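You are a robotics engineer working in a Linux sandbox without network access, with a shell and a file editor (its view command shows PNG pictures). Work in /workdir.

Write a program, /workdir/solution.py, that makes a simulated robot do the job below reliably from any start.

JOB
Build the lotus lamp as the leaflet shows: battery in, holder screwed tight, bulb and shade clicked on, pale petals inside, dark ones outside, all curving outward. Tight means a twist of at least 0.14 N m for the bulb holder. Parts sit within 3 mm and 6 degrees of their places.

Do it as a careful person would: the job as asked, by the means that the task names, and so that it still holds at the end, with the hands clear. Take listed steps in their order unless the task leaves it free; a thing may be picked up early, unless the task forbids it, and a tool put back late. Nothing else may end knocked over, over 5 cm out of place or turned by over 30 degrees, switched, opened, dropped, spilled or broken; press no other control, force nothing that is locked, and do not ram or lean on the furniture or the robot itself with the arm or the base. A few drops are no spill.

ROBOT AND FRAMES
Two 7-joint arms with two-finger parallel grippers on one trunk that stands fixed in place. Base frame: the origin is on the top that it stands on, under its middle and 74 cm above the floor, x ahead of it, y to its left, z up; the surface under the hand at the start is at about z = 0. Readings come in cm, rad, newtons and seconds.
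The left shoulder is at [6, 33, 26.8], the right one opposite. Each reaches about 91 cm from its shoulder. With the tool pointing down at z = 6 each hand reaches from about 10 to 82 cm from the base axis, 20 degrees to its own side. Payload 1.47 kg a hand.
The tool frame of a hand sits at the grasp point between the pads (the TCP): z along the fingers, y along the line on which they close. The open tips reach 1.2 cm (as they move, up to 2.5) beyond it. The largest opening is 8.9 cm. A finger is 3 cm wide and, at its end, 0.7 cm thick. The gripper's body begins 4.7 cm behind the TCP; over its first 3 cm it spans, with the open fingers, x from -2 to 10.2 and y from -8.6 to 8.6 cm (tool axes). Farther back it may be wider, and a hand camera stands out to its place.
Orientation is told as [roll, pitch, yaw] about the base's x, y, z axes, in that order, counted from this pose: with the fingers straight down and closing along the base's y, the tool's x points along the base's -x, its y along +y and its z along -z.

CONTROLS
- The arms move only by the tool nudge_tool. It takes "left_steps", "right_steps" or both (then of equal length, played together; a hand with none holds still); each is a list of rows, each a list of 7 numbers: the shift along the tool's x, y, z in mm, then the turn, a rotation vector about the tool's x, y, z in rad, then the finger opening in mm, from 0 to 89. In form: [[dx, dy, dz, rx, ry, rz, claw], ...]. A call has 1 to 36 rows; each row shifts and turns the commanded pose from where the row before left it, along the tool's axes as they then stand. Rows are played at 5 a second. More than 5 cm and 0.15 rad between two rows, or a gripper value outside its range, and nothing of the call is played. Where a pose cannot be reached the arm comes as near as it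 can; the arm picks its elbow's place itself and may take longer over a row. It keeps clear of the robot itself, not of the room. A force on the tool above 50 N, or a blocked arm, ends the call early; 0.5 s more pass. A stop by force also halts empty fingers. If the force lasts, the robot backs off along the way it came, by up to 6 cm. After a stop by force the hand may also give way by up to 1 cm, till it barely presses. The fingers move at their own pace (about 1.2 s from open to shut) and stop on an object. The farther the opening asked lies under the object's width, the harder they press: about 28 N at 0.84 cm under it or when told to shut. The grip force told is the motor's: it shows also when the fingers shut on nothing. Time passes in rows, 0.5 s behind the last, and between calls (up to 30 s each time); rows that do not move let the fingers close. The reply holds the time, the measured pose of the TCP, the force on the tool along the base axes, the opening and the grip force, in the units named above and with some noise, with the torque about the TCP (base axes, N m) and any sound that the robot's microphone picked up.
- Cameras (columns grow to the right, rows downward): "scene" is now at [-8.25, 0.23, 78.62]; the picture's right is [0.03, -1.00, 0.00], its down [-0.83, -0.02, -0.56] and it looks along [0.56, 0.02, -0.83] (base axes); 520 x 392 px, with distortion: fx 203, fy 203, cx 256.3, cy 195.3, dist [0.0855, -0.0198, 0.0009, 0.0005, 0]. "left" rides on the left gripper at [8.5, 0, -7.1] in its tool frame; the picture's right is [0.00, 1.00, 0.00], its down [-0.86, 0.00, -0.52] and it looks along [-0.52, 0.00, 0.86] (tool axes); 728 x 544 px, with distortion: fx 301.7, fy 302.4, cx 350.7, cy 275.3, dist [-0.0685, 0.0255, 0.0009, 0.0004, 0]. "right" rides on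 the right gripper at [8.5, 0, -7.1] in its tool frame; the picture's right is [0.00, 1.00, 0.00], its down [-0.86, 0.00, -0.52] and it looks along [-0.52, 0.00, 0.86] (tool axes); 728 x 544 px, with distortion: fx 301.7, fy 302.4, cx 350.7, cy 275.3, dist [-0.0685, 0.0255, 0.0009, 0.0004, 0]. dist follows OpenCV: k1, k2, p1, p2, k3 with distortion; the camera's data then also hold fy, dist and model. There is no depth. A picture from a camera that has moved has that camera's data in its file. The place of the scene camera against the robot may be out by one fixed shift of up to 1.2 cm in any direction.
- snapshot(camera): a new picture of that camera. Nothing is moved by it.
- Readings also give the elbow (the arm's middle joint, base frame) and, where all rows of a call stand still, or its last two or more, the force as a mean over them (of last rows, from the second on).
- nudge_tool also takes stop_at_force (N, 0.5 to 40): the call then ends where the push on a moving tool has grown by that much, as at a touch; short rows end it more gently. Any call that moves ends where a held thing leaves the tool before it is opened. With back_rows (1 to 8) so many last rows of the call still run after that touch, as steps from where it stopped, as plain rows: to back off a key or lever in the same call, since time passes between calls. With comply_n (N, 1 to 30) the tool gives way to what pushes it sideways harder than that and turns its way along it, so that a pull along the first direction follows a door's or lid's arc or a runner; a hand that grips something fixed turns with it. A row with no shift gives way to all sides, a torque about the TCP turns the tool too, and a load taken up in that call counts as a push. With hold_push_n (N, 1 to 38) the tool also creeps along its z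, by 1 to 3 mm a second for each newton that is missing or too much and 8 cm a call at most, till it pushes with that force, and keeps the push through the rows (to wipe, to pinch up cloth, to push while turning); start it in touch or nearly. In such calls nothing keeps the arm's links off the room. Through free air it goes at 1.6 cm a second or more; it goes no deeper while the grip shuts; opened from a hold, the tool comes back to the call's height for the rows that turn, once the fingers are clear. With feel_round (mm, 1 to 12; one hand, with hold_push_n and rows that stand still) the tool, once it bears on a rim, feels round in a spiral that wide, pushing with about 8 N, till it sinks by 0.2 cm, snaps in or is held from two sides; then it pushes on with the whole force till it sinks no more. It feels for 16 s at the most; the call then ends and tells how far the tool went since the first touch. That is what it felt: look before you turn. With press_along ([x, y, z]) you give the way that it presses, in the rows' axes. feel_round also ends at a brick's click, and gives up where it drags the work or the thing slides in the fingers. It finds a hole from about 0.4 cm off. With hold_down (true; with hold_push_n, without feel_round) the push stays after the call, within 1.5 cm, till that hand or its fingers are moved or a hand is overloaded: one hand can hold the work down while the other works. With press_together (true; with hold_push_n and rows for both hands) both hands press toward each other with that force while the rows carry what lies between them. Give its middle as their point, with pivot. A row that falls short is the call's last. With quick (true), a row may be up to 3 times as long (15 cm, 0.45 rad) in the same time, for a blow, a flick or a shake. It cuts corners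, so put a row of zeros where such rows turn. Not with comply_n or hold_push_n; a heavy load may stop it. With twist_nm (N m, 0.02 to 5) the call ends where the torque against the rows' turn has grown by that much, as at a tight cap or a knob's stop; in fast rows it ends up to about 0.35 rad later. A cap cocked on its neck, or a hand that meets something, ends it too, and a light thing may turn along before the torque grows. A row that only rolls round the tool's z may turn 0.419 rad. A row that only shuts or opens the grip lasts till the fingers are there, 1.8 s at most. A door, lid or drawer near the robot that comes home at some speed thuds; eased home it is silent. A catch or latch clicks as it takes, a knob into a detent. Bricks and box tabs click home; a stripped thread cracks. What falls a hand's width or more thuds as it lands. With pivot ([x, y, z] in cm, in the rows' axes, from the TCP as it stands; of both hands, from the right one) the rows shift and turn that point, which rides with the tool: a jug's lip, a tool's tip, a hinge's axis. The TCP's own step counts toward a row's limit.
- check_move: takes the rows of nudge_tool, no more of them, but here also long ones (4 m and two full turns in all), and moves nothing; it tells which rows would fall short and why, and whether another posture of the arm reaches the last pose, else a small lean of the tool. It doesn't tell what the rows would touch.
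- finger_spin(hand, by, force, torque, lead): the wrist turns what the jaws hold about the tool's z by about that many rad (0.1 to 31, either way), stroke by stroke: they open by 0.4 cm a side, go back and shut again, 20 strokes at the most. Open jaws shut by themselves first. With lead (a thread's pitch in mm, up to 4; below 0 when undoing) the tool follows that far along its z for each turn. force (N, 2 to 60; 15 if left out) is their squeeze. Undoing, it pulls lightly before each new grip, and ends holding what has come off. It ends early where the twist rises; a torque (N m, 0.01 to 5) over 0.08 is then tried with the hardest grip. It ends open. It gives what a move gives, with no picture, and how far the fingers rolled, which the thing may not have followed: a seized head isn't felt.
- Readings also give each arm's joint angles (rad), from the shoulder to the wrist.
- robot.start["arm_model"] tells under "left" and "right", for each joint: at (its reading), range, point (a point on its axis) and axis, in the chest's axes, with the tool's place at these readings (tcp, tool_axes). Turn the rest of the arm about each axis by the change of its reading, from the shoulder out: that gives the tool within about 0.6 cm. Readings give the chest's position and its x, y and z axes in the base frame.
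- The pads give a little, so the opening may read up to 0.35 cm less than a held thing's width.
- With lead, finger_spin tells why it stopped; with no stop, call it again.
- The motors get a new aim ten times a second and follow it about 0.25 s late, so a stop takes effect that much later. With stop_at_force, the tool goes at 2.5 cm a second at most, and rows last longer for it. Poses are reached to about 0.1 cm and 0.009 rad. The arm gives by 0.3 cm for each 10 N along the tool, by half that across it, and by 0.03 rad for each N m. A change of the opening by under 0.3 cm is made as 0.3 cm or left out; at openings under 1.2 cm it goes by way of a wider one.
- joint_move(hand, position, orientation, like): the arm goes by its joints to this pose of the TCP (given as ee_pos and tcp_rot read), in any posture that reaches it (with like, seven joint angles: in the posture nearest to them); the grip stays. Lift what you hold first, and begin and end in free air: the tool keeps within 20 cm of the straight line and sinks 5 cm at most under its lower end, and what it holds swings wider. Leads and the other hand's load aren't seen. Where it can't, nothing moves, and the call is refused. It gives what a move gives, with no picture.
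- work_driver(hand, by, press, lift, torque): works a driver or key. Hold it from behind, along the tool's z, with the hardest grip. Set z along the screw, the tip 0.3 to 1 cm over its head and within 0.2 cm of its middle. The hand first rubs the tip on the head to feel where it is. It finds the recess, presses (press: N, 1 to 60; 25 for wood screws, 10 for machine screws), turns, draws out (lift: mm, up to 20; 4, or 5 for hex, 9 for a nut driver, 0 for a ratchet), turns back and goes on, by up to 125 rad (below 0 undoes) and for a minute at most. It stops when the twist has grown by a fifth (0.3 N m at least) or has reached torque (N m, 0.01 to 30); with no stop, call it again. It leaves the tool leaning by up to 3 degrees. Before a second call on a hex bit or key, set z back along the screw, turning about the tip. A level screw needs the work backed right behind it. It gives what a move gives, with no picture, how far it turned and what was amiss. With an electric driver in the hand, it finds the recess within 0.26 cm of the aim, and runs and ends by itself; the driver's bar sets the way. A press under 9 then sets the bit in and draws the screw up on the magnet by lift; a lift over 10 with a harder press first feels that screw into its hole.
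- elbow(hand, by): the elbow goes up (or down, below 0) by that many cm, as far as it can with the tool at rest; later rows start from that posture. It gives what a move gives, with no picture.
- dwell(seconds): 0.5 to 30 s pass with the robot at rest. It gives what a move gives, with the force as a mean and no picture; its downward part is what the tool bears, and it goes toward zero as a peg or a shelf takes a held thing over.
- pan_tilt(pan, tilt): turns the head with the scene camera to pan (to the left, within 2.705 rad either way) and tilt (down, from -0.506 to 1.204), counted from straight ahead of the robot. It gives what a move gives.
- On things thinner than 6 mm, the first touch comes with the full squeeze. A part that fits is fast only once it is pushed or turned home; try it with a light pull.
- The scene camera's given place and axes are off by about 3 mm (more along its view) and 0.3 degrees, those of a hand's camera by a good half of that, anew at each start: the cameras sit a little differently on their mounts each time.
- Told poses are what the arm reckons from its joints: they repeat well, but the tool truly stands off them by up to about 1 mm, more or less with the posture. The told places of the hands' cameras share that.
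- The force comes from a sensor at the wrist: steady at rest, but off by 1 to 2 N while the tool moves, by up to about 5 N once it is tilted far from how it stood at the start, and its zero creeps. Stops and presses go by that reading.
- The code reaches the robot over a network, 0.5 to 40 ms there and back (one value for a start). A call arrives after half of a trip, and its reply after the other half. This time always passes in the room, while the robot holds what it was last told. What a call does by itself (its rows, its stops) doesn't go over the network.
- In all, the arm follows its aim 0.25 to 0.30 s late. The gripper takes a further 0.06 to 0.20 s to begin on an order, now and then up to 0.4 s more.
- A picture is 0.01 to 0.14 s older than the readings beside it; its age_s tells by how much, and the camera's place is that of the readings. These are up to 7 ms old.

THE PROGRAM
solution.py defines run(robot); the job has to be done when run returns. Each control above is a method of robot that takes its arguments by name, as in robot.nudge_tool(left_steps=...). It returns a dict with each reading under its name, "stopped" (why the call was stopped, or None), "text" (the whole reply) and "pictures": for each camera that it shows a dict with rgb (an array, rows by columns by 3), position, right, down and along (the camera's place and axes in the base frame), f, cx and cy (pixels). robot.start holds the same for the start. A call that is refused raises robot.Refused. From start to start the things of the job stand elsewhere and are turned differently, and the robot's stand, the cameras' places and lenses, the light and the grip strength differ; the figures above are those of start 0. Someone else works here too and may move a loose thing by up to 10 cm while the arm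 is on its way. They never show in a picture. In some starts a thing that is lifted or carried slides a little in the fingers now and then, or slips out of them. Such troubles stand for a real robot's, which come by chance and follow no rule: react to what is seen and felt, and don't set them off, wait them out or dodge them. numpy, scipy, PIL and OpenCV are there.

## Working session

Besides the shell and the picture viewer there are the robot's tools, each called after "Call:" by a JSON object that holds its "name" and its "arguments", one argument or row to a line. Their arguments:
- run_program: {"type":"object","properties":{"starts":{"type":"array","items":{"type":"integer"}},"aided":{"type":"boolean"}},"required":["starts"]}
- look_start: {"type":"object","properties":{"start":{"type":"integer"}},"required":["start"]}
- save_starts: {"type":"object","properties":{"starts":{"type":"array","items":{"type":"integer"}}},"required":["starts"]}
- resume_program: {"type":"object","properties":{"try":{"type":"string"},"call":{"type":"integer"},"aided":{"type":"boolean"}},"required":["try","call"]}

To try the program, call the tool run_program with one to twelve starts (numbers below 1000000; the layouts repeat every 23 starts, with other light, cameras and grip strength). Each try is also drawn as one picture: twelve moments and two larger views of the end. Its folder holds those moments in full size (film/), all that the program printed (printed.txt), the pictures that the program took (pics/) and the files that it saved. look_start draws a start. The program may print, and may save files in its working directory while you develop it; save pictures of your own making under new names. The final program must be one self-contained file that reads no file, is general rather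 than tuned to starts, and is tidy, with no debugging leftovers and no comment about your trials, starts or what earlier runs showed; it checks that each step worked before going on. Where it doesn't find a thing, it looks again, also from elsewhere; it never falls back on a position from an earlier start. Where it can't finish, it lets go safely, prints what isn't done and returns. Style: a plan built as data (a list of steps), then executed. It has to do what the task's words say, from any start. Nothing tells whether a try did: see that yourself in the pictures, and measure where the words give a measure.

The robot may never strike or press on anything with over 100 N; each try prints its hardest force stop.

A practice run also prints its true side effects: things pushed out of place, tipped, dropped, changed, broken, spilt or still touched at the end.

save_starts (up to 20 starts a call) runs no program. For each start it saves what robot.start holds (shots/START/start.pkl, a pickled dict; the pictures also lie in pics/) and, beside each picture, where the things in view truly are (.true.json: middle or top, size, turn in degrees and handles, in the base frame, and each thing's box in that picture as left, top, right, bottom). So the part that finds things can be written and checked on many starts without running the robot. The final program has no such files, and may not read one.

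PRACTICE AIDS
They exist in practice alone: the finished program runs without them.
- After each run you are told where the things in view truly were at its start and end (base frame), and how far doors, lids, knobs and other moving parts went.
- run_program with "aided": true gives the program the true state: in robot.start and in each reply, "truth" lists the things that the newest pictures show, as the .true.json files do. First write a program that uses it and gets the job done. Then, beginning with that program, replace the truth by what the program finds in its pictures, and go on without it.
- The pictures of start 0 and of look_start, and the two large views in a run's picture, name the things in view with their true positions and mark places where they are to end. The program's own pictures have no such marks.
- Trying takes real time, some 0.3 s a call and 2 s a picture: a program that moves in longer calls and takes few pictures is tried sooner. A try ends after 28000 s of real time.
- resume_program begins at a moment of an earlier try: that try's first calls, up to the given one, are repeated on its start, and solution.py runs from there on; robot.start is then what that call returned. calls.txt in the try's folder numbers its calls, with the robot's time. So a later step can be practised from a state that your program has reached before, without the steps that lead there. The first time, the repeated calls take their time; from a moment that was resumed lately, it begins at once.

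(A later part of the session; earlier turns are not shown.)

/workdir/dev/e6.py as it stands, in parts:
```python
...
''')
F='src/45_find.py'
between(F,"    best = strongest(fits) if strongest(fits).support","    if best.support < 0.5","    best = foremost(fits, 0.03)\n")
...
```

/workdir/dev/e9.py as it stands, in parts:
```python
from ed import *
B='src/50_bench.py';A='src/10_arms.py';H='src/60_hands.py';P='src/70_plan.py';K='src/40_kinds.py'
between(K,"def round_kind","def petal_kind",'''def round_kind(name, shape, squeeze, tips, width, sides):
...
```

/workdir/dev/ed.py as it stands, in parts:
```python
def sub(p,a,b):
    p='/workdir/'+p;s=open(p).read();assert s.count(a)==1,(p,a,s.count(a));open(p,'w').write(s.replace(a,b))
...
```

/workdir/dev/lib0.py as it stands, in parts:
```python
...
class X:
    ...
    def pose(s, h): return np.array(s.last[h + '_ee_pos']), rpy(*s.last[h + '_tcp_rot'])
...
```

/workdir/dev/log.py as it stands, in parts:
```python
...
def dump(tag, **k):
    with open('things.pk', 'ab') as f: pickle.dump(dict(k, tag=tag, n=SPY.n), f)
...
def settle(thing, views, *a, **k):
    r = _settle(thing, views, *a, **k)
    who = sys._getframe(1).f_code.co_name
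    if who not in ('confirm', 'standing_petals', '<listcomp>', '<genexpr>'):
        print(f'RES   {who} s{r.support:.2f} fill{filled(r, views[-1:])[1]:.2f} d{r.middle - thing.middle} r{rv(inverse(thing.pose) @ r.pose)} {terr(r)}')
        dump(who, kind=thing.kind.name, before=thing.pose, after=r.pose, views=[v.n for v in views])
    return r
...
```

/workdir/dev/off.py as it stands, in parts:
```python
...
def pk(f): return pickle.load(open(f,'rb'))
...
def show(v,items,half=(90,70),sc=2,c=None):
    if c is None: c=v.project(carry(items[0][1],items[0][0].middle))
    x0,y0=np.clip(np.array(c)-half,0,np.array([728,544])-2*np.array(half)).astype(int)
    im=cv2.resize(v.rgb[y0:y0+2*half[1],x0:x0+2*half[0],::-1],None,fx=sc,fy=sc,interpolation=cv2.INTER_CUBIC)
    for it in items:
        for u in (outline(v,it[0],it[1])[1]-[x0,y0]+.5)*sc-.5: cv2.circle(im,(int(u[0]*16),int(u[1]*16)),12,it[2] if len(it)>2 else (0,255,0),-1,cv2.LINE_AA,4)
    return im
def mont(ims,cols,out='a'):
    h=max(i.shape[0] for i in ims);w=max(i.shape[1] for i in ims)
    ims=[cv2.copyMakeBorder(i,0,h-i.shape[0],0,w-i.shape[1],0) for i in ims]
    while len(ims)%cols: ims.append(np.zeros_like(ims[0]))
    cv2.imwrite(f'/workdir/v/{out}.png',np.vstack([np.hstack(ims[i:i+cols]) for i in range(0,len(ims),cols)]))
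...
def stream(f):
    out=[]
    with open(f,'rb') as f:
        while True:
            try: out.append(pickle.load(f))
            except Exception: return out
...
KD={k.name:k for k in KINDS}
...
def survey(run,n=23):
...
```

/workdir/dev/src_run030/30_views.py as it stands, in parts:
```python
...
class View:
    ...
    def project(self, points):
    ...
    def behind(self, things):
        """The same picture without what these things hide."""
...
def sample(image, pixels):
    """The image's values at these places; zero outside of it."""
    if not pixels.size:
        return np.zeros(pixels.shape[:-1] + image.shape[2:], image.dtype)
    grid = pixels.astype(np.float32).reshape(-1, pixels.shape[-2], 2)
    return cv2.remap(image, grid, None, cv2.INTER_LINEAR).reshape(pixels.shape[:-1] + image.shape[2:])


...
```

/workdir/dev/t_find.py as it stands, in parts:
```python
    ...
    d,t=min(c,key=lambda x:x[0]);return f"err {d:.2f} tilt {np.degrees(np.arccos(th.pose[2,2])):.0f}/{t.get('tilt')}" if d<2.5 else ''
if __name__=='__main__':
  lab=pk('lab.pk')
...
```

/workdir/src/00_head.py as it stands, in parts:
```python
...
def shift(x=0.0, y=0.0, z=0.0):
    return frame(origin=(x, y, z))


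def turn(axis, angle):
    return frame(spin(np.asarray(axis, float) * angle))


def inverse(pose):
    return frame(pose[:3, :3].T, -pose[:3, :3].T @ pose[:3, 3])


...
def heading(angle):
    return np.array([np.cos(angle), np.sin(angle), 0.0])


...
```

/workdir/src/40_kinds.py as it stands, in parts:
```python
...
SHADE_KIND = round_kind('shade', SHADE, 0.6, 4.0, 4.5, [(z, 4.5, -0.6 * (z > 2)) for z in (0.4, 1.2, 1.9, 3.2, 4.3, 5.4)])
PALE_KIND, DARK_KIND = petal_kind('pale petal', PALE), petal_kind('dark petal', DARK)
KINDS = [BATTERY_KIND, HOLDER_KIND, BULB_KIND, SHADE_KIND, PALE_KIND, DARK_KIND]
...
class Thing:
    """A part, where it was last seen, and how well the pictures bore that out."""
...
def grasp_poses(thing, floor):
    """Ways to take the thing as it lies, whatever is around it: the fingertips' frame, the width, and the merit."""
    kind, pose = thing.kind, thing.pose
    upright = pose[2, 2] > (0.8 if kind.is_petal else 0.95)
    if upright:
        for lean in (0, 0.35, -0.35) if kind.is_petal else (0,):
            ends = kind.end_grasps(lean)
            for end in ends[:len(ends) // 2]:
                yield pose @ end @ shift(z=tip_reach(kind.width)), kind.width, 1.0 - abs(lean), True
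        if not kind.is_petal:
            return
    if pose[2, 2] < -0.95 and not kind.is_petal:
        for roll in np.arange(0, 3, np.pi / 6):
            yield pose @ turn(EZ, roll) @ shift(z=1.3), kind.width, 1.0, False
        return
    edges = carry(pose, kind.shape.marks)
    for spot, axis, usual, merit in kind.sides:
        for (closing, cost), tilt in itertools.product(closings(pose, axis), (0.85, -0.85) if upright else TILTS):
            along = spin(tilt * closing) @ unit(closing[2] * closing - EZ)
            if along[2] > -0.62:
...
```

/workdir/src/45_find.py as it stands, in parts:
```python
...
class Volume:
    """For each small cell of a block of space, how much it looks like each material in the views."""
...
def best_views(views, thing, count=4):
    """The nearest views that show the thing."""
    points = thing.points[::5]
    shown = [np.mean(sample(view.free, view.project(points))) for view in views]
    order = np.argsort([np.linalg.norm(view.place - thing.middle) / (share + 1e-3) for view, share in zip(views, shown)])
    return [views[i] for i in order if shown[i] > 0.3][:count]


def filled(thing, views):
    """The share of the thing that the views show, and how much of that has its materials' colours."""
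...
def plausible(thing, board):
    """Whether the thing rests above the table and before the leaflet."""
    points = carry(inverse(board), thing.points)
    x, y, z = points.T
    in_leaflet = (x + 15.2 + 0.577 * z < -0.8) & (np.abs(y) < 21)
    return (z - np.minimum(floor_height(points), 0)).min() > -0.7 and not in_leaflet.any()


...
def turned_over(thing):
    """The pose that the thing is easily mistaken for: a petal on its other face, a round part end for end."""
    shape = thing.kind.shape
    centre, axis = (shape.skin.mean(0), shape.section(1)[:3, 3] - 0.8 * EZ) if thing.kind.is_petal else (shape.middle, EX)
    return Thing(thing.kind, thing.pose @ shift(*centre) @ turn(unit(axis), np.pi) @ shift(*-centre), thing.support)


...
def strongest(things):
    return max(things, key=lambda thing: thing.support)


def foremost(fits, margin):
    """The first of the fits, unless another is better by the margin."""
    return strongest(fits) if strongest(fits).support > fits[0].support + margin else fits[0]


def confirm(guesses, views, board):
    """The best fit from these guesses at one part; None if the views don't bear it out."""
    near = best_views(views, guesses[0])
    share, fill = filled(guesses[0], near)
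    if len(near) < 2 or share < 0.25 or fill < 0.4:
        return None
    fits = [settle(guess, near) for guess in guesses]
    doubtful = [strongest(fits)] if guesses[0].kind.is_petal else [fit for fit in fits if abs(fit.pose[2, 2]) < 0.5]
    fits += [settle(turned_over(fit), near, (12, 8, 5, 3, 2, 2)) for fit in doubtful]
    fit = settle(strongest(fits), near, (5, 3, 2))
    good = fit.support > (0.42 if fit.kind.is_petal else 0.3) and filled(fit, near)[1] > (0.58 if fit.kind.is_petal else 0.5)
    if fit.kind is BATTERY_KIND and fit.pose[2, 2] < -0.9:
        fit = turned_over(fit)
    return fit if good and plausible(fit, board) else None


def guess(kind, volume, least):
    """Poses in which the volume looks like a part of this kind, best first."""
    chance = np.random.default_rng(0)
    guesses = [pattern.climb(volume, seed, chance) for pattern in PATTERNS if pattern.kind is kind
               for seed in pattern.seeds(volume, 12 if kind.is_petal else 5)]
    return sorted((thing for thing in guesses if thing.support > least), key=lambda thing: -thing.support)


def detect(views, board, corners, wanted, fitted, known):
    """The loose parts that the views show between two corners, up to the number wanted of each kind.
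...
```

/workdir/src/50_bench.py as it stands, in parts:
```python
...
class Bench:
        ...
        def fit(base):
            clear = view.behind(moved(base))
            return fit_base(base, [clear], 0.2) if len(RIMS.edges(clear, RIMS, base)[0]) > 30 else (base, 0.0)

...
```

```bash
cd /workdir && cat src/20_shapes.py | sed -n 60,118p; cat dev/log.py; cat dev/t_plan.py dev/t_st.py; cat dev/x18.py
```

```text
    return Shape([z * EZ + r * circle for z, r, _ in profile], [material for *_, material in profile[1:]])


def box_ring(centre, half_width, half_depth, normal=EY):
    return [centre + x * half_width * EX + y * half_depth * normal for x, y in ((1, 1), (-1, 1), (-1, -1), (1, -1))]


class Petal(Shape):
    """A petal: z runs from the end of its tab toward the tip, x across, and the blade bends toward y."""

    TAB = 2.42
    STATIONS = (0, 0.1, 0.2, 0.3, 0.4, 0.5, 0.6, 0.7, 0.8, 0.88, 0.95, 1)
    WIDTHS = (0.51, 0.72, 0.87, 0.975, 1, 0.99, 0.935, 0.83, 0.67, 0.49, 0.29, 0.09)

    def __init__(self, material, rise, bend, half_width):
        self.material, self.rise, self.bend, self.half_width = material, rise, bend, half_width
        rings = [box_ring(0 * EZ, 0, 0), box_ring(0 * EZ, 0.8, 0.4), box_ring(self.TAB * EZ, 0.8, 0.4)]
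        for share, width in zip(self.STATIONS, self.WIDTHS):
            section = self.section(share)
            rings.append(box_ring(section[:3, 3], width * half_width, 0.175, section[:3, 1]))
        super().__init__(rings + [box_ring(section[:3, 3], 0, 0)], ['tab'] * 3 + [material] * len(self.STATIONS))

    def section(self, share):
        """The frame on the blade's midline, at this share of the way from its root to its tip."""
        return aim((0, 1.49 * self.bend * np.cos(1.49 * share), self.rise), EX,
                   (0, 0.08 + self.bend * np.sin(1.49 * share), self.TAB + share * self.rise))


PALE, DARK = Petal('pale', 9.0, 2.46, 2.22), Petal('dark', 10.2, 4.2, 2.7)
BATTERY = turned([(0, 0, None), (0, 1.52, 'steel'), (0.6, 1.52, 'steel'), (2.8, 1.52, 'blue'), (3.4, 1.52, 'steel'),
                  (3.4, 0, 'steel')])
HOLDER = turned([(0, 0, None), (0, 2.4, 'black'), (3.1, 2.4, 'black'), (3.1, 1.78, 'black'), (3.9, 1.78, 'brass'),
                 (3.9, 0.52, 'brass'), (3.9, 0, 'black')])
BULB = turned([(0, 0, None), (0, 0.4, 'steel'), (0.8, 0.4, 'steel'), (0.8, 0.81, 'white'), (1.95, 0.81, 'white'),
               (2.4, 0.98, 'flame'), (2.9, 0.99, 'flame'), (3.7, 0.65, 'flame'), (4.57, 0.18, 'flame'),
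               (4.57, 0, 'flame')], 14)
SHADE = turned([(0, 0, None), (0, 2.26, 'white'), (5.82, 2.26, 'white'), (6.6, 1.35, 'white'), (6.6, 0, 'white')], 24)


def hand_boxes(width):
    """Boxes (low corner, high corner) round the fingers, the gripper's body and the camera, in the tool frame."""
    tip, half = tip_reach(width), width / 2
    finger = np.array([[(-1.5, 0, -4), (1.5, 0.7, 0)], [(-0.9, 0.7, -4), (0.9, 1.25, -0.8)],
                       [(-1.5, 0.2, -6.3), (1.5, 1.9, -4)], [(-1.2, 1.9, -7.5), (1.2, 3.3, -4.7)],
                       [(-1.2, 3.3, -9), (1.2, 5, -5.6)]]) + (0, half, tip)
    body = [[(-2.6, -5.6, -7.7), (2.6, 5.6, -4.7)], [(-4, -5.6, -16), (4, 5.6, -7.2)], [(5.5, -2.4, -11), (10.4, 2.4, -5.6)]]
    return np.r_[finger, np.sort(finger * (1, -1, 1), 1), body]


def box_gaps(boxes, points):
    """Each point's distance from the nearest box; below zero inside."""
    over = np.maximum(boxes[:, 0] - points[..., None, :], points[..., None, :] - boxes[:, 1])
    return (np.linalg.norm(np.maximum(over, 0), axis=-1) + np.minimum(over.max(-1), 0)).min(-1)


def box_corners(boxes):
    return np.stack([boxes[:, pick, (0, 1, 2)] for pick in itertools.product((0, 1), repeat=3)], 1)



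# ---- logging of the program's own findings (development only)
import os
SPY = None
def terr(thing, pose=None):
    pose = np.eye(4) if pose is None else pose
    T = pose @ thing.pose; mid = carry(T, thing.kind.shape.middle)
    c = [t for t in SPY.truth or [] if t['name'][:4] == thing.kind.name[:4]]
    if not c: return ''
    t = min(c, key=lambda t: np.linalg.norm(mid - t['centre']))
    return f'err{mid - t["centre"]} dtilt{np.degrees(np.arccos(np.clip(T[2,2],-1,1))) - t.get("tilt", 0):.0f}' + (f' dyaw{(np.degrees(np.arctan2(T[1,0],T[0,0])) - t["yaw"] + 180) % 360 - 180:.0f}' if thing.kind.is_petal else '')
def dump(tag, **k):
    with open('things.pk', 'ab') as f: pickle.dump(dict(k, tag=tag, n=SPY.n), f)
def wrap(cls, name, before=None, after=None):
    f = getattr(cls, name)
    def g(*a, **k):
        if before: before(*a, **k)
        r = f(*a, **k)
        if after: after(r, *a, **k)
        return r
    setattr(cls, name, g)
def rv(T): return np.degrees(unspin(T[:3, :3])).round(0)
def pack(t): return t and (t.kind.name, t.pose, t.support)
def _step(s, st):
    global BUILDER
    BUILDER = s
    print(f'RES ==== {st.title} t{s.body.reply["clock"]} n{SPY.n} cpu{time.process_time():.0f}')
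    save_state()
def save_state():
    s = BUILDER; b = s.bench
    with open('states.pk', 'ab') as f: pickle.dump(dict(n=SPY.n, base=b.base, board=b.board, loose=[pack(t) for t in b.loose], done={k.title: pack(t) for k, t in s.done.items()}, fresh=b.fresh,
        arms={a.name: (a.mount, a.offset, a.target, a.opening, pack(a.held), a.grasp and a.grasp.__dict__) for a in b.arms}), f)
wrap(Builder, 'carry_out', _step)
wrap(Builder, 'bring', lambda *a: (print(f'RES bring n{SPY.n}'), save_state()))
wrap(Builder, 'recover', lambda *a: save_state())
wrap(Builder, 'recover', lambda s, t, a: print(f'RES !!!! {type(t).__name__} {t}', '' if isinstance(t, Trouble) else 'RES EXC ' + ''.join(traceback.format_exception(t))))
wrap(Fetcher, 'pick', lambda s, arm, th, g, path: print(f'RES pick {arm.name} {th.kind.name} {th.middle} w{g.width:.1f}/{g.opening:.1f} at{inverse(g.hold)[:3,3]} tilt{np.arccos(-g.pose[2,2]):.2f} m{g.merit:.2f} end{g.by_end}'))
wrap(Fetcher, 'put_down', lambda s, arm: print('RES put_down'))
wrap(Fetcher, 'hand_over', lambda s, arm: print('RES hand_over'))
wrap(Fetcher, 'show', lambda s, arm, *a: print('RES show', a))
wrap(Builder, 'tighten', None, lambda r, s, arm: print('RES tighten', r))
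wrap(Bench, 'look_for_base', lambda s: print('RES look_for_base'))
wrap(Arm, 'feel_round', lambda s: print('RES feel_round'))
wrap(Builder, 'take_back', lambda s, *a: print('RES take_back', a[3:]))
wrap(Fetcher, 'upside_down', None, lambda r, *a: print('RES upside_down', r))
wrap(Arm, 'bear', None, lambda r, s, g, *a, **k: print(f'RES   bear {(s.pose - g)[:3, 3]} F{s.force}'))
def _stocked(r, s, views, centre, span, margin):
    print(f'RES stock {centre} {[sum(t.kind is k for t in s.loose) for k in KINDS]} cpu{time.process_time():.0f} mem{resource.getrusage(0).ru_maxrss//1024}')
    dump('stock', base=s.base, loose=[(t.kind.name, t.pose, t.support) for t in s.loose], views=[v.n for v in views if v], centre=centre, span=span)
    if not os.path.exists('found.pk'): pickle.dump((s.base, [(t.kind.name, t.pose, t.support) for t in s.loose]), open('found.pk', 'wb'))
wrap(Bench, 'take_stock', None, _stocked)
def _located(r, s):
    print('RES base', s.base[:3, 3], rv(s.base), [a.offset for a in s.arms])
    pickle.dump((s.base, {a.name: (a.mount, a.offset) for a in s.arms}), open('cal.pk', 'wb'))
wrap(Bench, 'locate', None, _located)
_fb = Bench.follow_base
def _follow(s, view):
    b = s.base; r = _fb(s, view); print('RES base moved', (s.base - b)[:3, 3], rv(inverse(b) @ s.base), 'same' * (b is s.base)); return r
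Bench.follow_base = _follow
_settle = settle
def settle(thing, views, *a, **k):
    r = _settle(thing, views, *a, **k)
    who = sys._getframe(1).f_code.co_name
    if who not in ('confirm', 'standing_petals', '<listcomp>', '<genexpr>'):
        print(f'RES   {who} s{r.support:.2f} fill{filled(r, views[-1:])[1]:.2f} d{r.middle - thing.middle} r{rv(inverse(thing.pose) @ r.pose)} {terr(r)}')
        dump(who, kind=thing.kind.name, before=thing.pose, after=r.pose, views=[v.n for v in views])
    return r
_fih = fit_in_hand
def fit_in_hand(thing, views, play):
    r = _fih(thing, views, play); fr = sys._getframe(1)
    while fr.f_code.co_name[0] == '<': fr = fr.f_back
    arm = fr.f_locals['self']
    print(f'RES   {fr.f_back.f_code.co_name}.{fr.f_code.co_name} {len(views)}v s{r.support:.2f} foot{(r.pose - thing.pose)[:3,3]} r{rv(r.pose @ inverse(thing.pose))} {terr(r, arm.pose)}')
    dump('hand', kind=thing.kind.name, before=thing.pose, after=r.pose, views=[v.n for v in views], tool=arm.pose, play=play, arm=arm.name)
    return r
wrap(Arm, 'feel', None, lambda r, s, *a, **k: print(f'RES   feel short{r:.2f} F{s.force}'))
wrap(Builder, 'touch', None, lambda r, s, *a, **k: print(f'RES   touch height{r:.2f} snaps{s.body.snaps}'))
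wrap(Builder, 'lower', None, lambda r, s, arm, st, seat: print(f'RES   lowered {(inverse(s.bench.base @ seat) @ arm.pose @ arm.held.pose)[:3,3]} F{arm.force} w{arm.width}'))
_sq = Fetcher.squeeze
def _squeeze(arm, kind, width):
    r = _sq(arm, kind, width); print(f'RES   squeeze {r} w{arm.width}/{width:.2f} g{arm.grip_force}'); return r
Fetcher.squeeze = staticmethod(_squeeze)
_run = run
START = int(os.getcwd().split('start')[-1])
RESUME = None
def load_state(b, run, n):
    f = open(f'/workdir/runs/{run}/states.pk', 'rb')
    while True:
        s = pickle.load(f)
        if s['n'] == n: break
    KD = {k.name: k for k in KINDS}; un = lambda t: t and Thing(KD[t[0]], t[1], t[2]); bench = b.bench
    bench.board = s.get('board', s['base'])
    bench.base, bench.loose, bench.fresh, bench.surveyed = s['base'], [un(t) for t in s['loose']], s['fresh'], True
    b.done = {st: un(s['done'][st.title]) for st in PLAN if st.title in s['done']}; bench.fitted = list(b.done.values())
    for a in bench.arms:
        a.mount, a.offset, a.target, a.opening, held, g = s['arms'][a.name]; a.held, a.grasp = un(held), g and Grasp(**g)
    bench.update(); SPY.n = n
    return b
def run(robot):
    global SPY, PLAN
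    SPY = robot = Spy(robot)
    PLAN = subset(PLAN)
    if RESUME:
        init = Builder.__init__
        def loaded(s, r): init(s, r); load_state(s, *RESUME)
        Builder.__init__ = loaded; Bench.locate = lambda s: None
        survey = Bench.survey
        def skip(s): Bench.survey = survey
        Bench.survey = skip
    try: _run(robot)
    except Exception: print('RES EXC', traceback.format_exc())
    print(f'RES end cpu{time.process_time():.0f} mem{resource.getrusage(0).ru_maxrss//1024}')
    sys.stdout = robot.out
    L = open('log.txt').read().split('\n')
    print(sum('====' in l for l in L), 'steps', sum('!!!!' in l for l in L), 'troubles', 'EXC' * any('RES EXC' in l for l in L), L[-3][:60], L[-2])
def subset(P): return P
import glob,pickle,sys,time
exec(open('/workdir/dev/off.py').read());exec(open('/workdir/dev/fake.py').read().replace('from off import *','').split("if __name__")[0])
KD={k.name:k for k in KINDS}
def layout(r): 
    b,f=pk(f'/workdir/runs/{r}/found.pk');return b,[Thing(KD[n],T,s) for n,T,s in f]
LB=[]
print_upright=lambda *a:LB.pop() if LB else .1
settle=lambda t,*a,**k:Thing(t.kind,t.pose,.8);fit_in_hand=settle;filled=lambda *a:(1,.9)
Bench.follow_base=lambda s,v:True;Bench.surprising=lambda *a:False;Bench.before=lambda s,v,t:v;View.behind=lambda s,t:s;View.balance=lambda s,b:None
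def _stock(s,*a): s.fresh=s.surveyed=True;s.update()
Bench.take_stock=_stock
Arm.holds=property(lambda s:s.held is not None)
def _sq(arm,kind,width): arm.grip(width);return True
Fetcher.squeeze=staticmethod(_sq)
def _spin(s,**k): s.r=dict(s.r,stopped='torque asked');s.t+=80;return s.r
Fake.finger_spin=_spin
_t=Builder.touch
def _touch(s,*a): _t(s,*a);s.body.snaps+=1;return 0
Builder.touch=_touch
_p=Fetcher.pick
def _pick(s,arm,thing,g,path):
    print(f'   pick {arm.name[0]} {thing.kind.name} {thing.middle.round(0)} w{g.width:.1f}/{g.opening:.1f} at {inverse(g.hold)[:3,3].round(1)} tilt {np.arccos(-g.pose[2,2]):.2f} m{g.merit:.2f} t{s.bench.body.robot.t:.0f} cpu{time.process_time():.0f}') if V else 0
    G.append(g.merit);return _p(s,arm,thing,g,path)
Fetcher.pick=_pick
V='v' in sys.argv
for r in sys.argv[1:]:
    if r=='v':continue
    LB[:]=[-.1,0,0,0];G=[];c0=time.process_time();n=int(r.split('start')[1]);f=Fake(n%23,False);B=Builder(f);B.bench.base,B.bench.loose=layout(r);B.bench.board=B.bench.base;B.bench.take_stock()
    for st in PLAN:
        if not B.carry_out(st):break
    B.stand_down();print(r,len(B.done),'t',round(f.t),'calls',f.calls,'cpu',round(time.process_time()-c0),'picks',len(G),'worst merits',np.sort(G)[:4])
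"""load a logged state into the fake robot"""
src=open('/workdir/dev/t_plan.py').read().split("V='v'")[0]; exec(src); V=True; G=[]
def state(run,n=None,title=None):
    ss=stream(f'/workdir/runs/{run}/states.pk'); s=ss[-1] if n is None else [s for s in ss if s['n']>=n][0]
    f=Fake(int(run.split('start')[1])%23,False);B=Builder(f);b=B.bench;un=lambda t:t and Thing(KD[t[0]],t[1],t[2])
    b.base=s['base'];b.board=s.get('board',stream(f'/workdir/runs/{run}/states.pk')[0]['base']);b.loose=[un(t) for t in s['loose']];B.done={st:un(s['done'][st.title]) for st in PLAN if st.title in s['done']};b.fitted=list(B.done.values());b.surveyed=b.fresh=True;b.update()
    for a in b.arms:
        _,_,T,op,held,g=s['arms'][a.name];q,c=a.postures([T]);f.set(a.name,q[0][c[0].argmin()],T);B.body.reply=f.r;a.target=T
        a.held,a.grasp=un(held),g and Grasp(**g);a.opening=op;f.r[a.name+'_gripper_width']=op
    return B,next((st for st in PLAN if st not in B.done),None)
def diagnose(B,st):
    b=B.bench
    for t in b.loose:
        if t.kind is st.kind:
            gp=list(grasp_poses(t,b.floor));gs=rank_grasps(t,b.solids(t),b.floor)
            print(t.kind.name,t.middle,'axis',t.pose[:3,2],'low',t.points[:,2].min().round(2),'poses',len(gp),'ranked',len(gs),'second',sum(g.by_end or next(second_grasps(t.kind,g),None) is not None for g in gs),'covers',len(covering(t,b.loose)))
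            if gs: print('   merits',np.round([g.merit for g in gs[:5]],2),'reach',[np.isfinite(a.postures([g.pose for g in gs[:60]])[1].min(1)).sum() for a in b.arms])
def subset(P): return []
```

```bash
cd /workdir/dev && cat > t_15.py <<'E'
from off import *
run=sys.argv[1]
base,vs,tr=survey(run,26);b,f=pk(f'/workdir/runs/{run}/found.pk');f=[Thing(KD[n],T,s) for n,T,s in f]
print(base[:3,3],[sum(t.kind is k for t in f) for k in KINDS])
# top-down mosaic
res=8
xs,ys=np.arange(72,12,-1/res),np.arange(60,-60,-1/res)
P=np.stack(list(np.meshgrid(xs,ys,indexing='ij'))+[np.full((len(xs),len(ys)),1.5)],-1)
best=np.full(P.shape[:2],1e9);im=np.zeros(P.shape,np.uint8)
for v in vs[6:23]:
    px=v.project(P);ok=sample(v.free,px)>0;d=np.linalg.norm(P-v.place,axis=-1);m=ok&(d<best)
    im[m]=sample(v.rgb,px)[m];best[m]=d[m]
im=im[...,::-1].copy()
for t in f:
    c=t.middle;cv2.circle(im,(int((60-c[1])*res),int((72-c[0])*res)),4,(0,255,0),-1)
cv2.imwrite(f'/workdir/v/{sys.argv[2]}.png',im)
E
python3 t_15.py 036_start107 a; python3 t_15.py 036_start101 b; python3 t_15.py 030_start0 c; python3 -c "
import cv2,numpy as np
cv2.imwrite('/workdir/v/a.png',np.vstack([cv2.imread('/workdir/v/%s.png'%k) for k in 'abc']))"
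```

```text
[44.08  2.06 -0.01] [1, 0, 1, 1, 8, 7]
[43.98  1.97 -0.  ] [1, 1, 1, 0, 8, 8]
[44.02 -2.99  0.  ] [1, 1, 1, 0, 8, 8]
```

View /workdir/v/a.png

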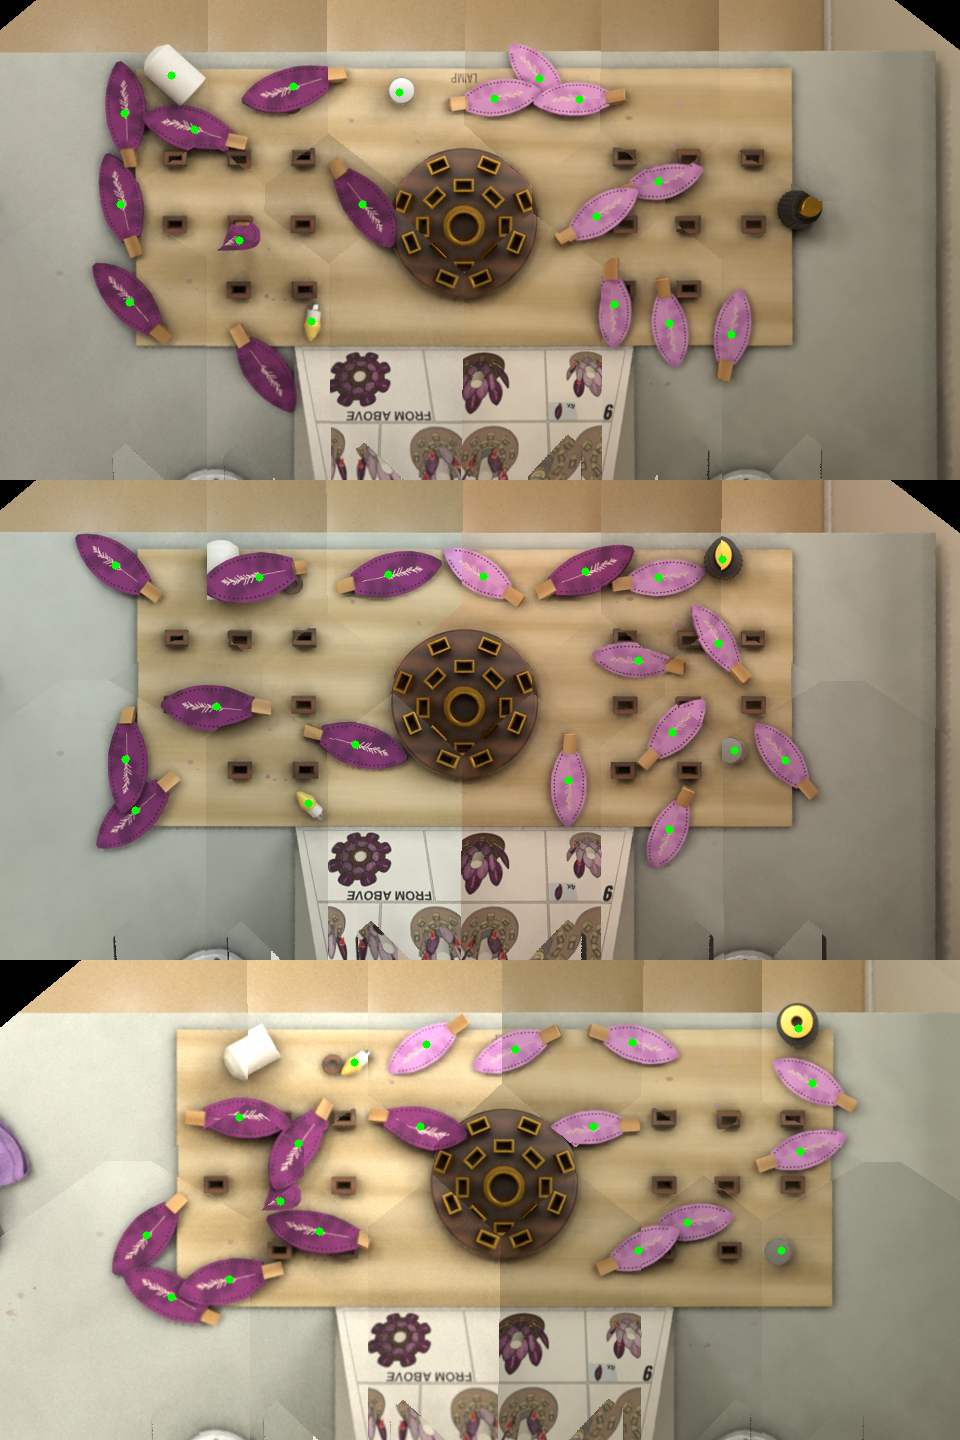

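```bash
cd /workdir/dev && cat > t_16.py <<'E'
from off import *
def probe(run,name,c,n=23):
    base,vs,tr=survey(run,n);b,f=pk(f'/workdir/runs/{run}/found.pk');f=[Thing(KD[n],T,s) for n,T,s in f]
    kind=KD[name];c=np.array(c,float)
    for t in tr:
        if np.linalg.norm(np.subtract(t['centre'],c))<4: print(t)
    views=vs[6:]
    if not kind.is_petal: views=[v.behind([t for t in f if t.kind.is_petal]) for v in views]
    vol=Volume(views,c[:2]-12,c[:2]+12);ims=[]
    gs=guess(kind,vol,0.1)[:6]
    for g in gs:
        near=best_views(views,g);fit=settle(g,near);fit2=settle(fit,near,(5,3,2))
        print(f'{name} g{g.middle} z{g.pose[:3,2]} sc{g.support:.2f} pl{plausible(g,base)} fill{np.round(filled(g,near),2)} -> {fit2.middle} z{fit2.pose[:3,2]} s{fit2.support:.2f} fill{np.round(filled(fit2,near),2)} pl{plausible(fit2,base)}')
    g=gs[0];near=best_views(views,g);fit=settle(settle(g,near),near,(5,3,2))
    return [show(v,[(kind.shape,fit.pose)],(80,60),3) for v in near]
if __name__=='__main__':
    ims=probe('036_start107','dark petal',(25.6,26.9,1.1))+probe('036_start107','holder',(46,-40,2.5))+probe('036_start101','shade',(62,31,3))+probe('030_start0','shade',(60.5,28.5,3))
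    mont(ims,4)
E
python3 t_16.py
```

```text
{'name': 'dark lamp petal', 'centre': [25.6, 26.9, 1.1], 'size': [5.4, 4.8, 12.6], 'yaw': 123.0, 'tilt': 74, 'foot_top_z': [-3.1, 5.3]}
dark petal g[25.9  27.14  1.15] z[-0.82 -0.51  0.24] sc1.34 plTrue fill[1.   0.74] -> [25.65 26.95  1.09] z[-0.83 -0.51  0.25] s0.77 fill[1.   0.76] plFalse
dark petal g[25.91 27.15  0.7 ] z[-0.68 -0.44 -0.59] sc1.26 plFalse fill[1.   0.73] -> [25.68 26.9   0.69] z[-0.65 -0.5  -0.57] s0.51 fill[1.   0.76] plFalse
dark petal g[26.6  27.52  1.81] z[-0.83 -0.54  0.14] sc1.14 plTrue fill[1.   0.68] -> [25.65 26.95  1.09] z[-0.83 -0.51  0.25] s0.77 fill[1.   0.76] plFalse
dark petal g[26.45 27.51  1.29] z[-0.75 -0.58  0.31] sc1.11 plTrue fill[1.   0.66] -> [25.65 26.95  1.09] z[-0.83 -0.51  0.25] s0.77 fill[1.   0.76] plFalse
dark petal g[25.19 26.73  0.69] z[-0.78 -0.56  0.28] sc1.08 plFalse fill[1.  0.7] -> [25.65 26.95  1.09] z[-0.83 -0.51  0.25] s0.77 fill[1.   0.76] plFalse
dark petal g[26.84 27.79  0.88] z[-0.69 -0.5  -0.53] sc1.01 plTrue fill[1.   0.61] -> [25.74 26.93  0.61] z[-0.68 -0.53 -0.5 ] s0.51 fill[1.   0.75] plFalse
holder g[ 45.89 -39.83   3.35] z[ 0.07 -0.98  0.18] sc0.56 plTrue fill[0.94 0.56] -> [ 45.79 -40.01   2.68] z[-0.02 -0.99 -0.13] s0.31 fill[0.94 0.53] plTrue
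holder g[ 46.34 -39.65   2.95] z[ 0.86 -0.49  0.15] sc0.54 plTrue fill[0.94 0.48] -> [ 46.19 -39.95   2.18] z[ 0.9  -0.37  0.22] s0.20 fill[0.95 0.51] plTrue
holder g[ 46.12 -39.67   2.99] z[ 0.92 -0.36  0.13] sc0.53 plTrue fill[0.93 0.48] -> [ 46.22 -39.84   2.27] z[ 0.92 -0.34  0.21] s0.19 fill[0.95 0.49] plTrue
holder g[ 45.8  -40.24   3.04] z[0. 0. 1.] sc0.52 plTrue fill[0.94 0.75] -> [ 45.88 -40.39   2.55] z[-0.   -0.01  1.  ] s0.26 fill[0.95 0.78] plTrue
holder g[ 44.64 -39.47   1.84] z[-0.63 -0.75  0.21] sc0.50 plFalse fill[1.   0.52] -> [ 45.59 -39.8    2.2 ] z[-0.64 -0.76  0.1 ] s0.21 fill[1.  0.6] plTrue
holder g[ 45.75 -39.63   3.2 ] z[-0.98 -0.14  0.17] sc0.47 plTrue fill[0.94 0.44] -> [ 45.61 -39.62   2.31] z[-0.95 -0.07  0.29] s0.21 fill[0.95 0.48] plTrue
shade g[61.58 32.71  2.5 ] z[-1.   -0.   -0.05] sc0.51 plTrue fill[0.67 0.77] -> [61.68 32.11  2.95] z[-0.96 -0.   -0.28] s0.44 fill[0.62 0.83] plTrue
shade g[61.94 32.27  2.98] z[ 0.  0. -1.] sc0.47 plTrue fill[0.7  0.75] -> [61.65 31.99  4.02] z[-0. -0. -1.] s0.19 fill[0.67 0.72] plTrue
shade g[63.47 33.95  3.57] z[-0.64 -0.77  0.03] sc0.45 plTrue fill[0.91 0.59] -> [63.01 33.44  3.27] z[-0.59 -0.8  -0.  ] s0.12 fill[0.84 0.66] plTrue
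shade g[61.78 32.04  2.35] z[0. 0. 1.] sc0.44 plFalse fill[0.59 0.86] -> [61.89 32.02  1.45] z[-0.  0.  1.] s0.27 fill[0.57 0.9 ] plFalse
shade g[60.88 32.56  3.72] z[ 1.   -0.03 -0.01] sc0.43 plTrue fill[0.59 0.74] -> [61.44 32.03  3.04] z[0.99 0.11 0.01] s0.36 fill[0.56 0.88] plTrue
shade g[61.22 30.85  3.21] z[-0.03  1.   -0.02] sc0.43 plTrue fill[0.38 0.91] -> [61.69 30.84  2.77] z[ 0.07  0.99 -0.08] s0.25 fill[0.44 0.94] plTrue
shade g[60.1  28.57  3.91] z[ 0.2  -0.97  0.15] sc0.54 plTrue fill[1.   0.79] -> [60.34 28.44  3.14] z[ 0.48 -0.88  0.04] s0.29 fill[1.   0.84] plTrue
shade g[60.25 28.53  3.48] z[-0.18  0.98  0.04] sc0.51 plTrue fill[1.   0.81] -> [60.17 28.76  3.04] z[-0.49  0.87  0.03] s0.49 fill[1.   0.85] plTrue
shade g[60.29 28.6   3.4 ] z[-0.22  0.97  0.07] sc0.51 plTrue fill[1.   0.82] -> [60.17 28.76  3.03] z[-0.49  0.87  0.03] s0.49 fill[1.   0.85] plTrue
shade g[61.42 29.61  3.48] z[-1.    0.    0.02] sc0.49 plTrue fill[1.   0.78] -> [61.22 29.63  4.09] z[-0.96 -0.01 -0.26] s0.27 fill[1.   0.78] plTrue
shade g[59.85 29.55  2.81] z[ 0.  0. -1.] sc0.49 plTrue fill[0.99 0.78] -> [59.65 29.73  3.39] z[ 0.01  0.   -1.  ] s0.17 fill[0.99 0.75] plTrue
shade g[59.87 29.54  3.36] z[0. 0. 1.] sc0.46 plTrue fill[1.   0.78] -> [59.64 29.7   4.17] z[-0.01 -0.01  1.  ] s0.17 fill[0.99 0.75] plTrue
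```

View /workdir/v/a.png

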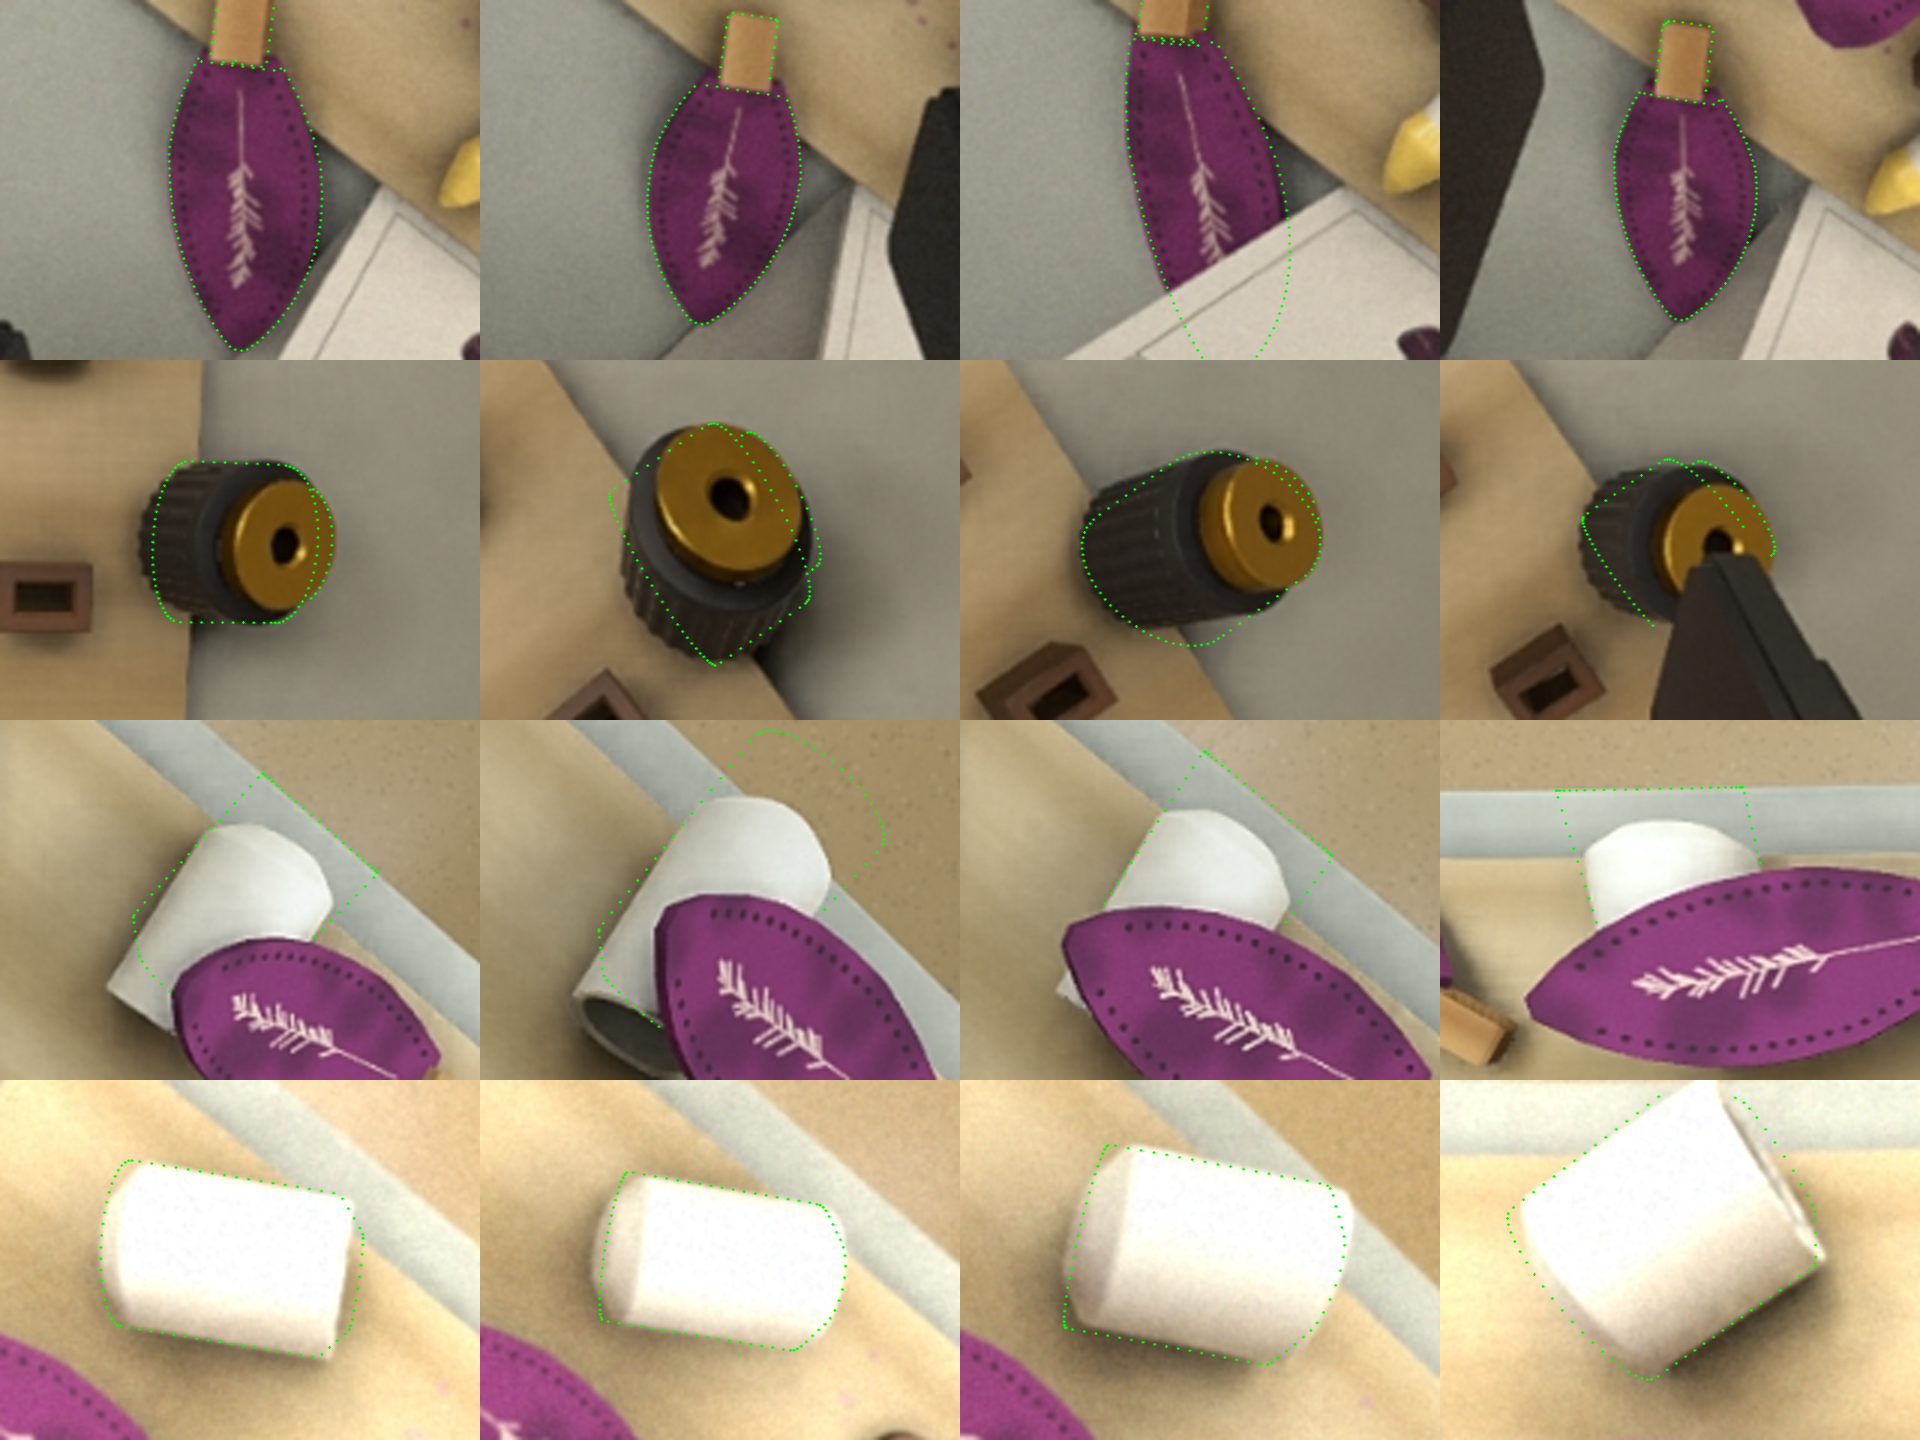

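```bash
cd /workdir/dev && cat ed.py && cat > e12.py <<'E'
from ed import *
sub('45_find.py',"(np.abs(y) < 21)","(np.abs(y) < 19)")
sub('45_find.py','''def confirm(guesses, views, board):''','''def jog(fit, views, board):
    """The best fit of a round part that is found by pushing, tilting and turning this one, round after round."""
    centre = shift(*fit.kind.shape.middle)
    pushes = [shift(z=z) for z in (-1.6, 1.6)] + [turn(heading(angle), 0.33) for angle in np.arange(4) * np.pi / 2]
    for _ in range(3):
        starts = [Thing(fit.kind, fit.pose @ centre @ push @ inverse(centre)) for push in pushes]
        starts += [turned_over(start) for start in [fit] + starts[:2]]
        fits = [settle(start, views, (12, 8, 5, 3, 2, 2)) for start in starts]
        best = foremost([fit] + [other for other in fits if plausible(other, board)], 0.04)
        if best is fit:
            break
        fit = best
    return fit


def confirm(guesses, views, board):''')
sub('45_find.py','''    fits = [settle(guess, near) for guess in guesses]
    doubtful = [strongest(fits)] if guesses[0].kind.is_petal else [fit for fit in fits if abs(fit.pose[2, 2]) < 0.5]
    fits += [settle(turned_over(fit), near, (12, 8, 5, 3, 2, 2)) for fit in doubtful]
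''','''    fits = [settle(guess, near) for guess in guesses]
    if guesses[0].kind.is_petal:
        fits.append(settle(turned_over(strongest(fits)), near, (12, 8, 5, 3, 2, 2)))
    else:
        fits = [jog(fit, near, board) if fit.support > 0.15 else fit for fit in fits]
''')
sub('45_find.py',"fit.pose[2, 2] < -0.9:","fit.pose[2, 2] < -0.85:")
sub('45_find.py',"12 if kind.is_petal else 5)","12 if kind.is_petal else 6)")
sub('40_kinds.py',"(0.8 if kind.is_petal else 0.95)","(0.8 if kind.is_petal else 0.87)")
sub('40_kinds.py',"pose[2, 2] < -0.95 and","pose[2, 2] < -0.87 and")
E
python3 e12.py; cat > t_17.py <<'E'
from off import *
_c=confirm
V='v' in sys.argv
def confirm(gs,views,board):
    t=time.process_time();r=_c(gs,views,board)
    if V and not gs[0].kind.is_petal: print('   ',gs[0].kind.name,gs[0].middle,round(gs[0].support,2),len(gs),r and (r.middle,r.pose[:3,2],round(r.support,2)),round(time.process_time()-t,1))
    return r
for run in sys.argv[1:]:
    if run=='v': continue
    base,vs,tr=survey(run,23 if run<'036' else 26);t0=time.process_time()
    st=[t for t in stream(f'/workdir/runs/{run}/things.pk') if t['tag']=='stock'][0];views=[v for v in vs if v.n in st['views']]
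    c=base[:2,3]+(-1,0);span=np.array([26,55])
    f=detect(views,base,(c-span,c+span),{k:k.count for k in KINDS},[],[])
    pickle.dump((base,[(t.kind.name,t.pose,t.support) for t in f]),open(f'/workdir/runs/{run}/found.pk','wb'))
    def err(t):
        c=[np.linalg.norm(t.middle-x['centre']) for x in tr if x['name'][:4]==t.kind.name[:4] or t.kind.name in x['name']]
        return min(c,default=np.nan)
    print(run,len(views),[sum(t.kind is k for t in f) for k in KINDS],f'cpu{time.process_time()-t0:.0f}',' '.join(f'{t.kind.name[:3]} z{t.pose[2,2]:.2f} h{t.middle[2]:.1f} s{t.support:.2f} e{err(t):.1f};' for t in f if not t.kind.is_petal),flush=True)
E
(python3 t_17.py 036_start107 036_start101 v > /tmp/o1 &  python3 t_17.py 030_start0 v > /tmp/o2; wait); cat /tmp/o1 /tmp/o2
```

```text
def sub(p,a,b):
    p='/workdir/'+p;s=open(p).read();assert s.count(a)==1,(p,a,s.count(a));open(p,'w').write(s.replace(a,b))
def between(p,a,b,new):
    p='/workdir/'+p;s=open(p).read();i=s.index(a);j=s.index(b,i+1) if b else len(s);open(p,'w').write(s[:i]+new+s[j:])
036_start107 17 [1, 0, 1, 1, 8, 7] cpu21 sha z-0.03 h3.0 s0.56 enan; bul z0.07 h1.8 s0.69 enan; bat z1.00 h2.6 s0.45 e0.2;
036_start101 17 [1, 1, 1, 0, 8, 8] cpu18 bul z0.11 h1.8 s0.85 enan; hol z1.00 h3.1 s0.60 enan; bat z1.00 h2.5 s0.57 e0.1;
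030_start0 17 [1, 1, 1, 0, 8, 8] cpu19 bul z0.12 h2.0 s0.72 enan; hol z1.00 h3.0 s0.54 enan; bat z1.00 h2.5 s0.67 e0.1;Traceback (most recent call last):
  File "/workdir/dev/e12.py", line 2, in <module>
    sub('45_find.py',"(np.abs(y) < 21)","(np.abs(y) < 19)")
    ~~~^^^^^^^^^^^^^^^^^^^^^^^^^^^^^^^^^^^^^^^^^^^^^^^^^^^^
  File "/workdir/dev/ed.py", line 2, in sub
    p='/workdir/'+p;s=open(p).read();assert s.count(a)==1,(p,a,s.count(a));open(p,'w').write(s.replace(a,b))
                      ~~~~^^^
FileNotFoundError: [Errno 2] No such file or directory: '/workdir/45_find.py'
```

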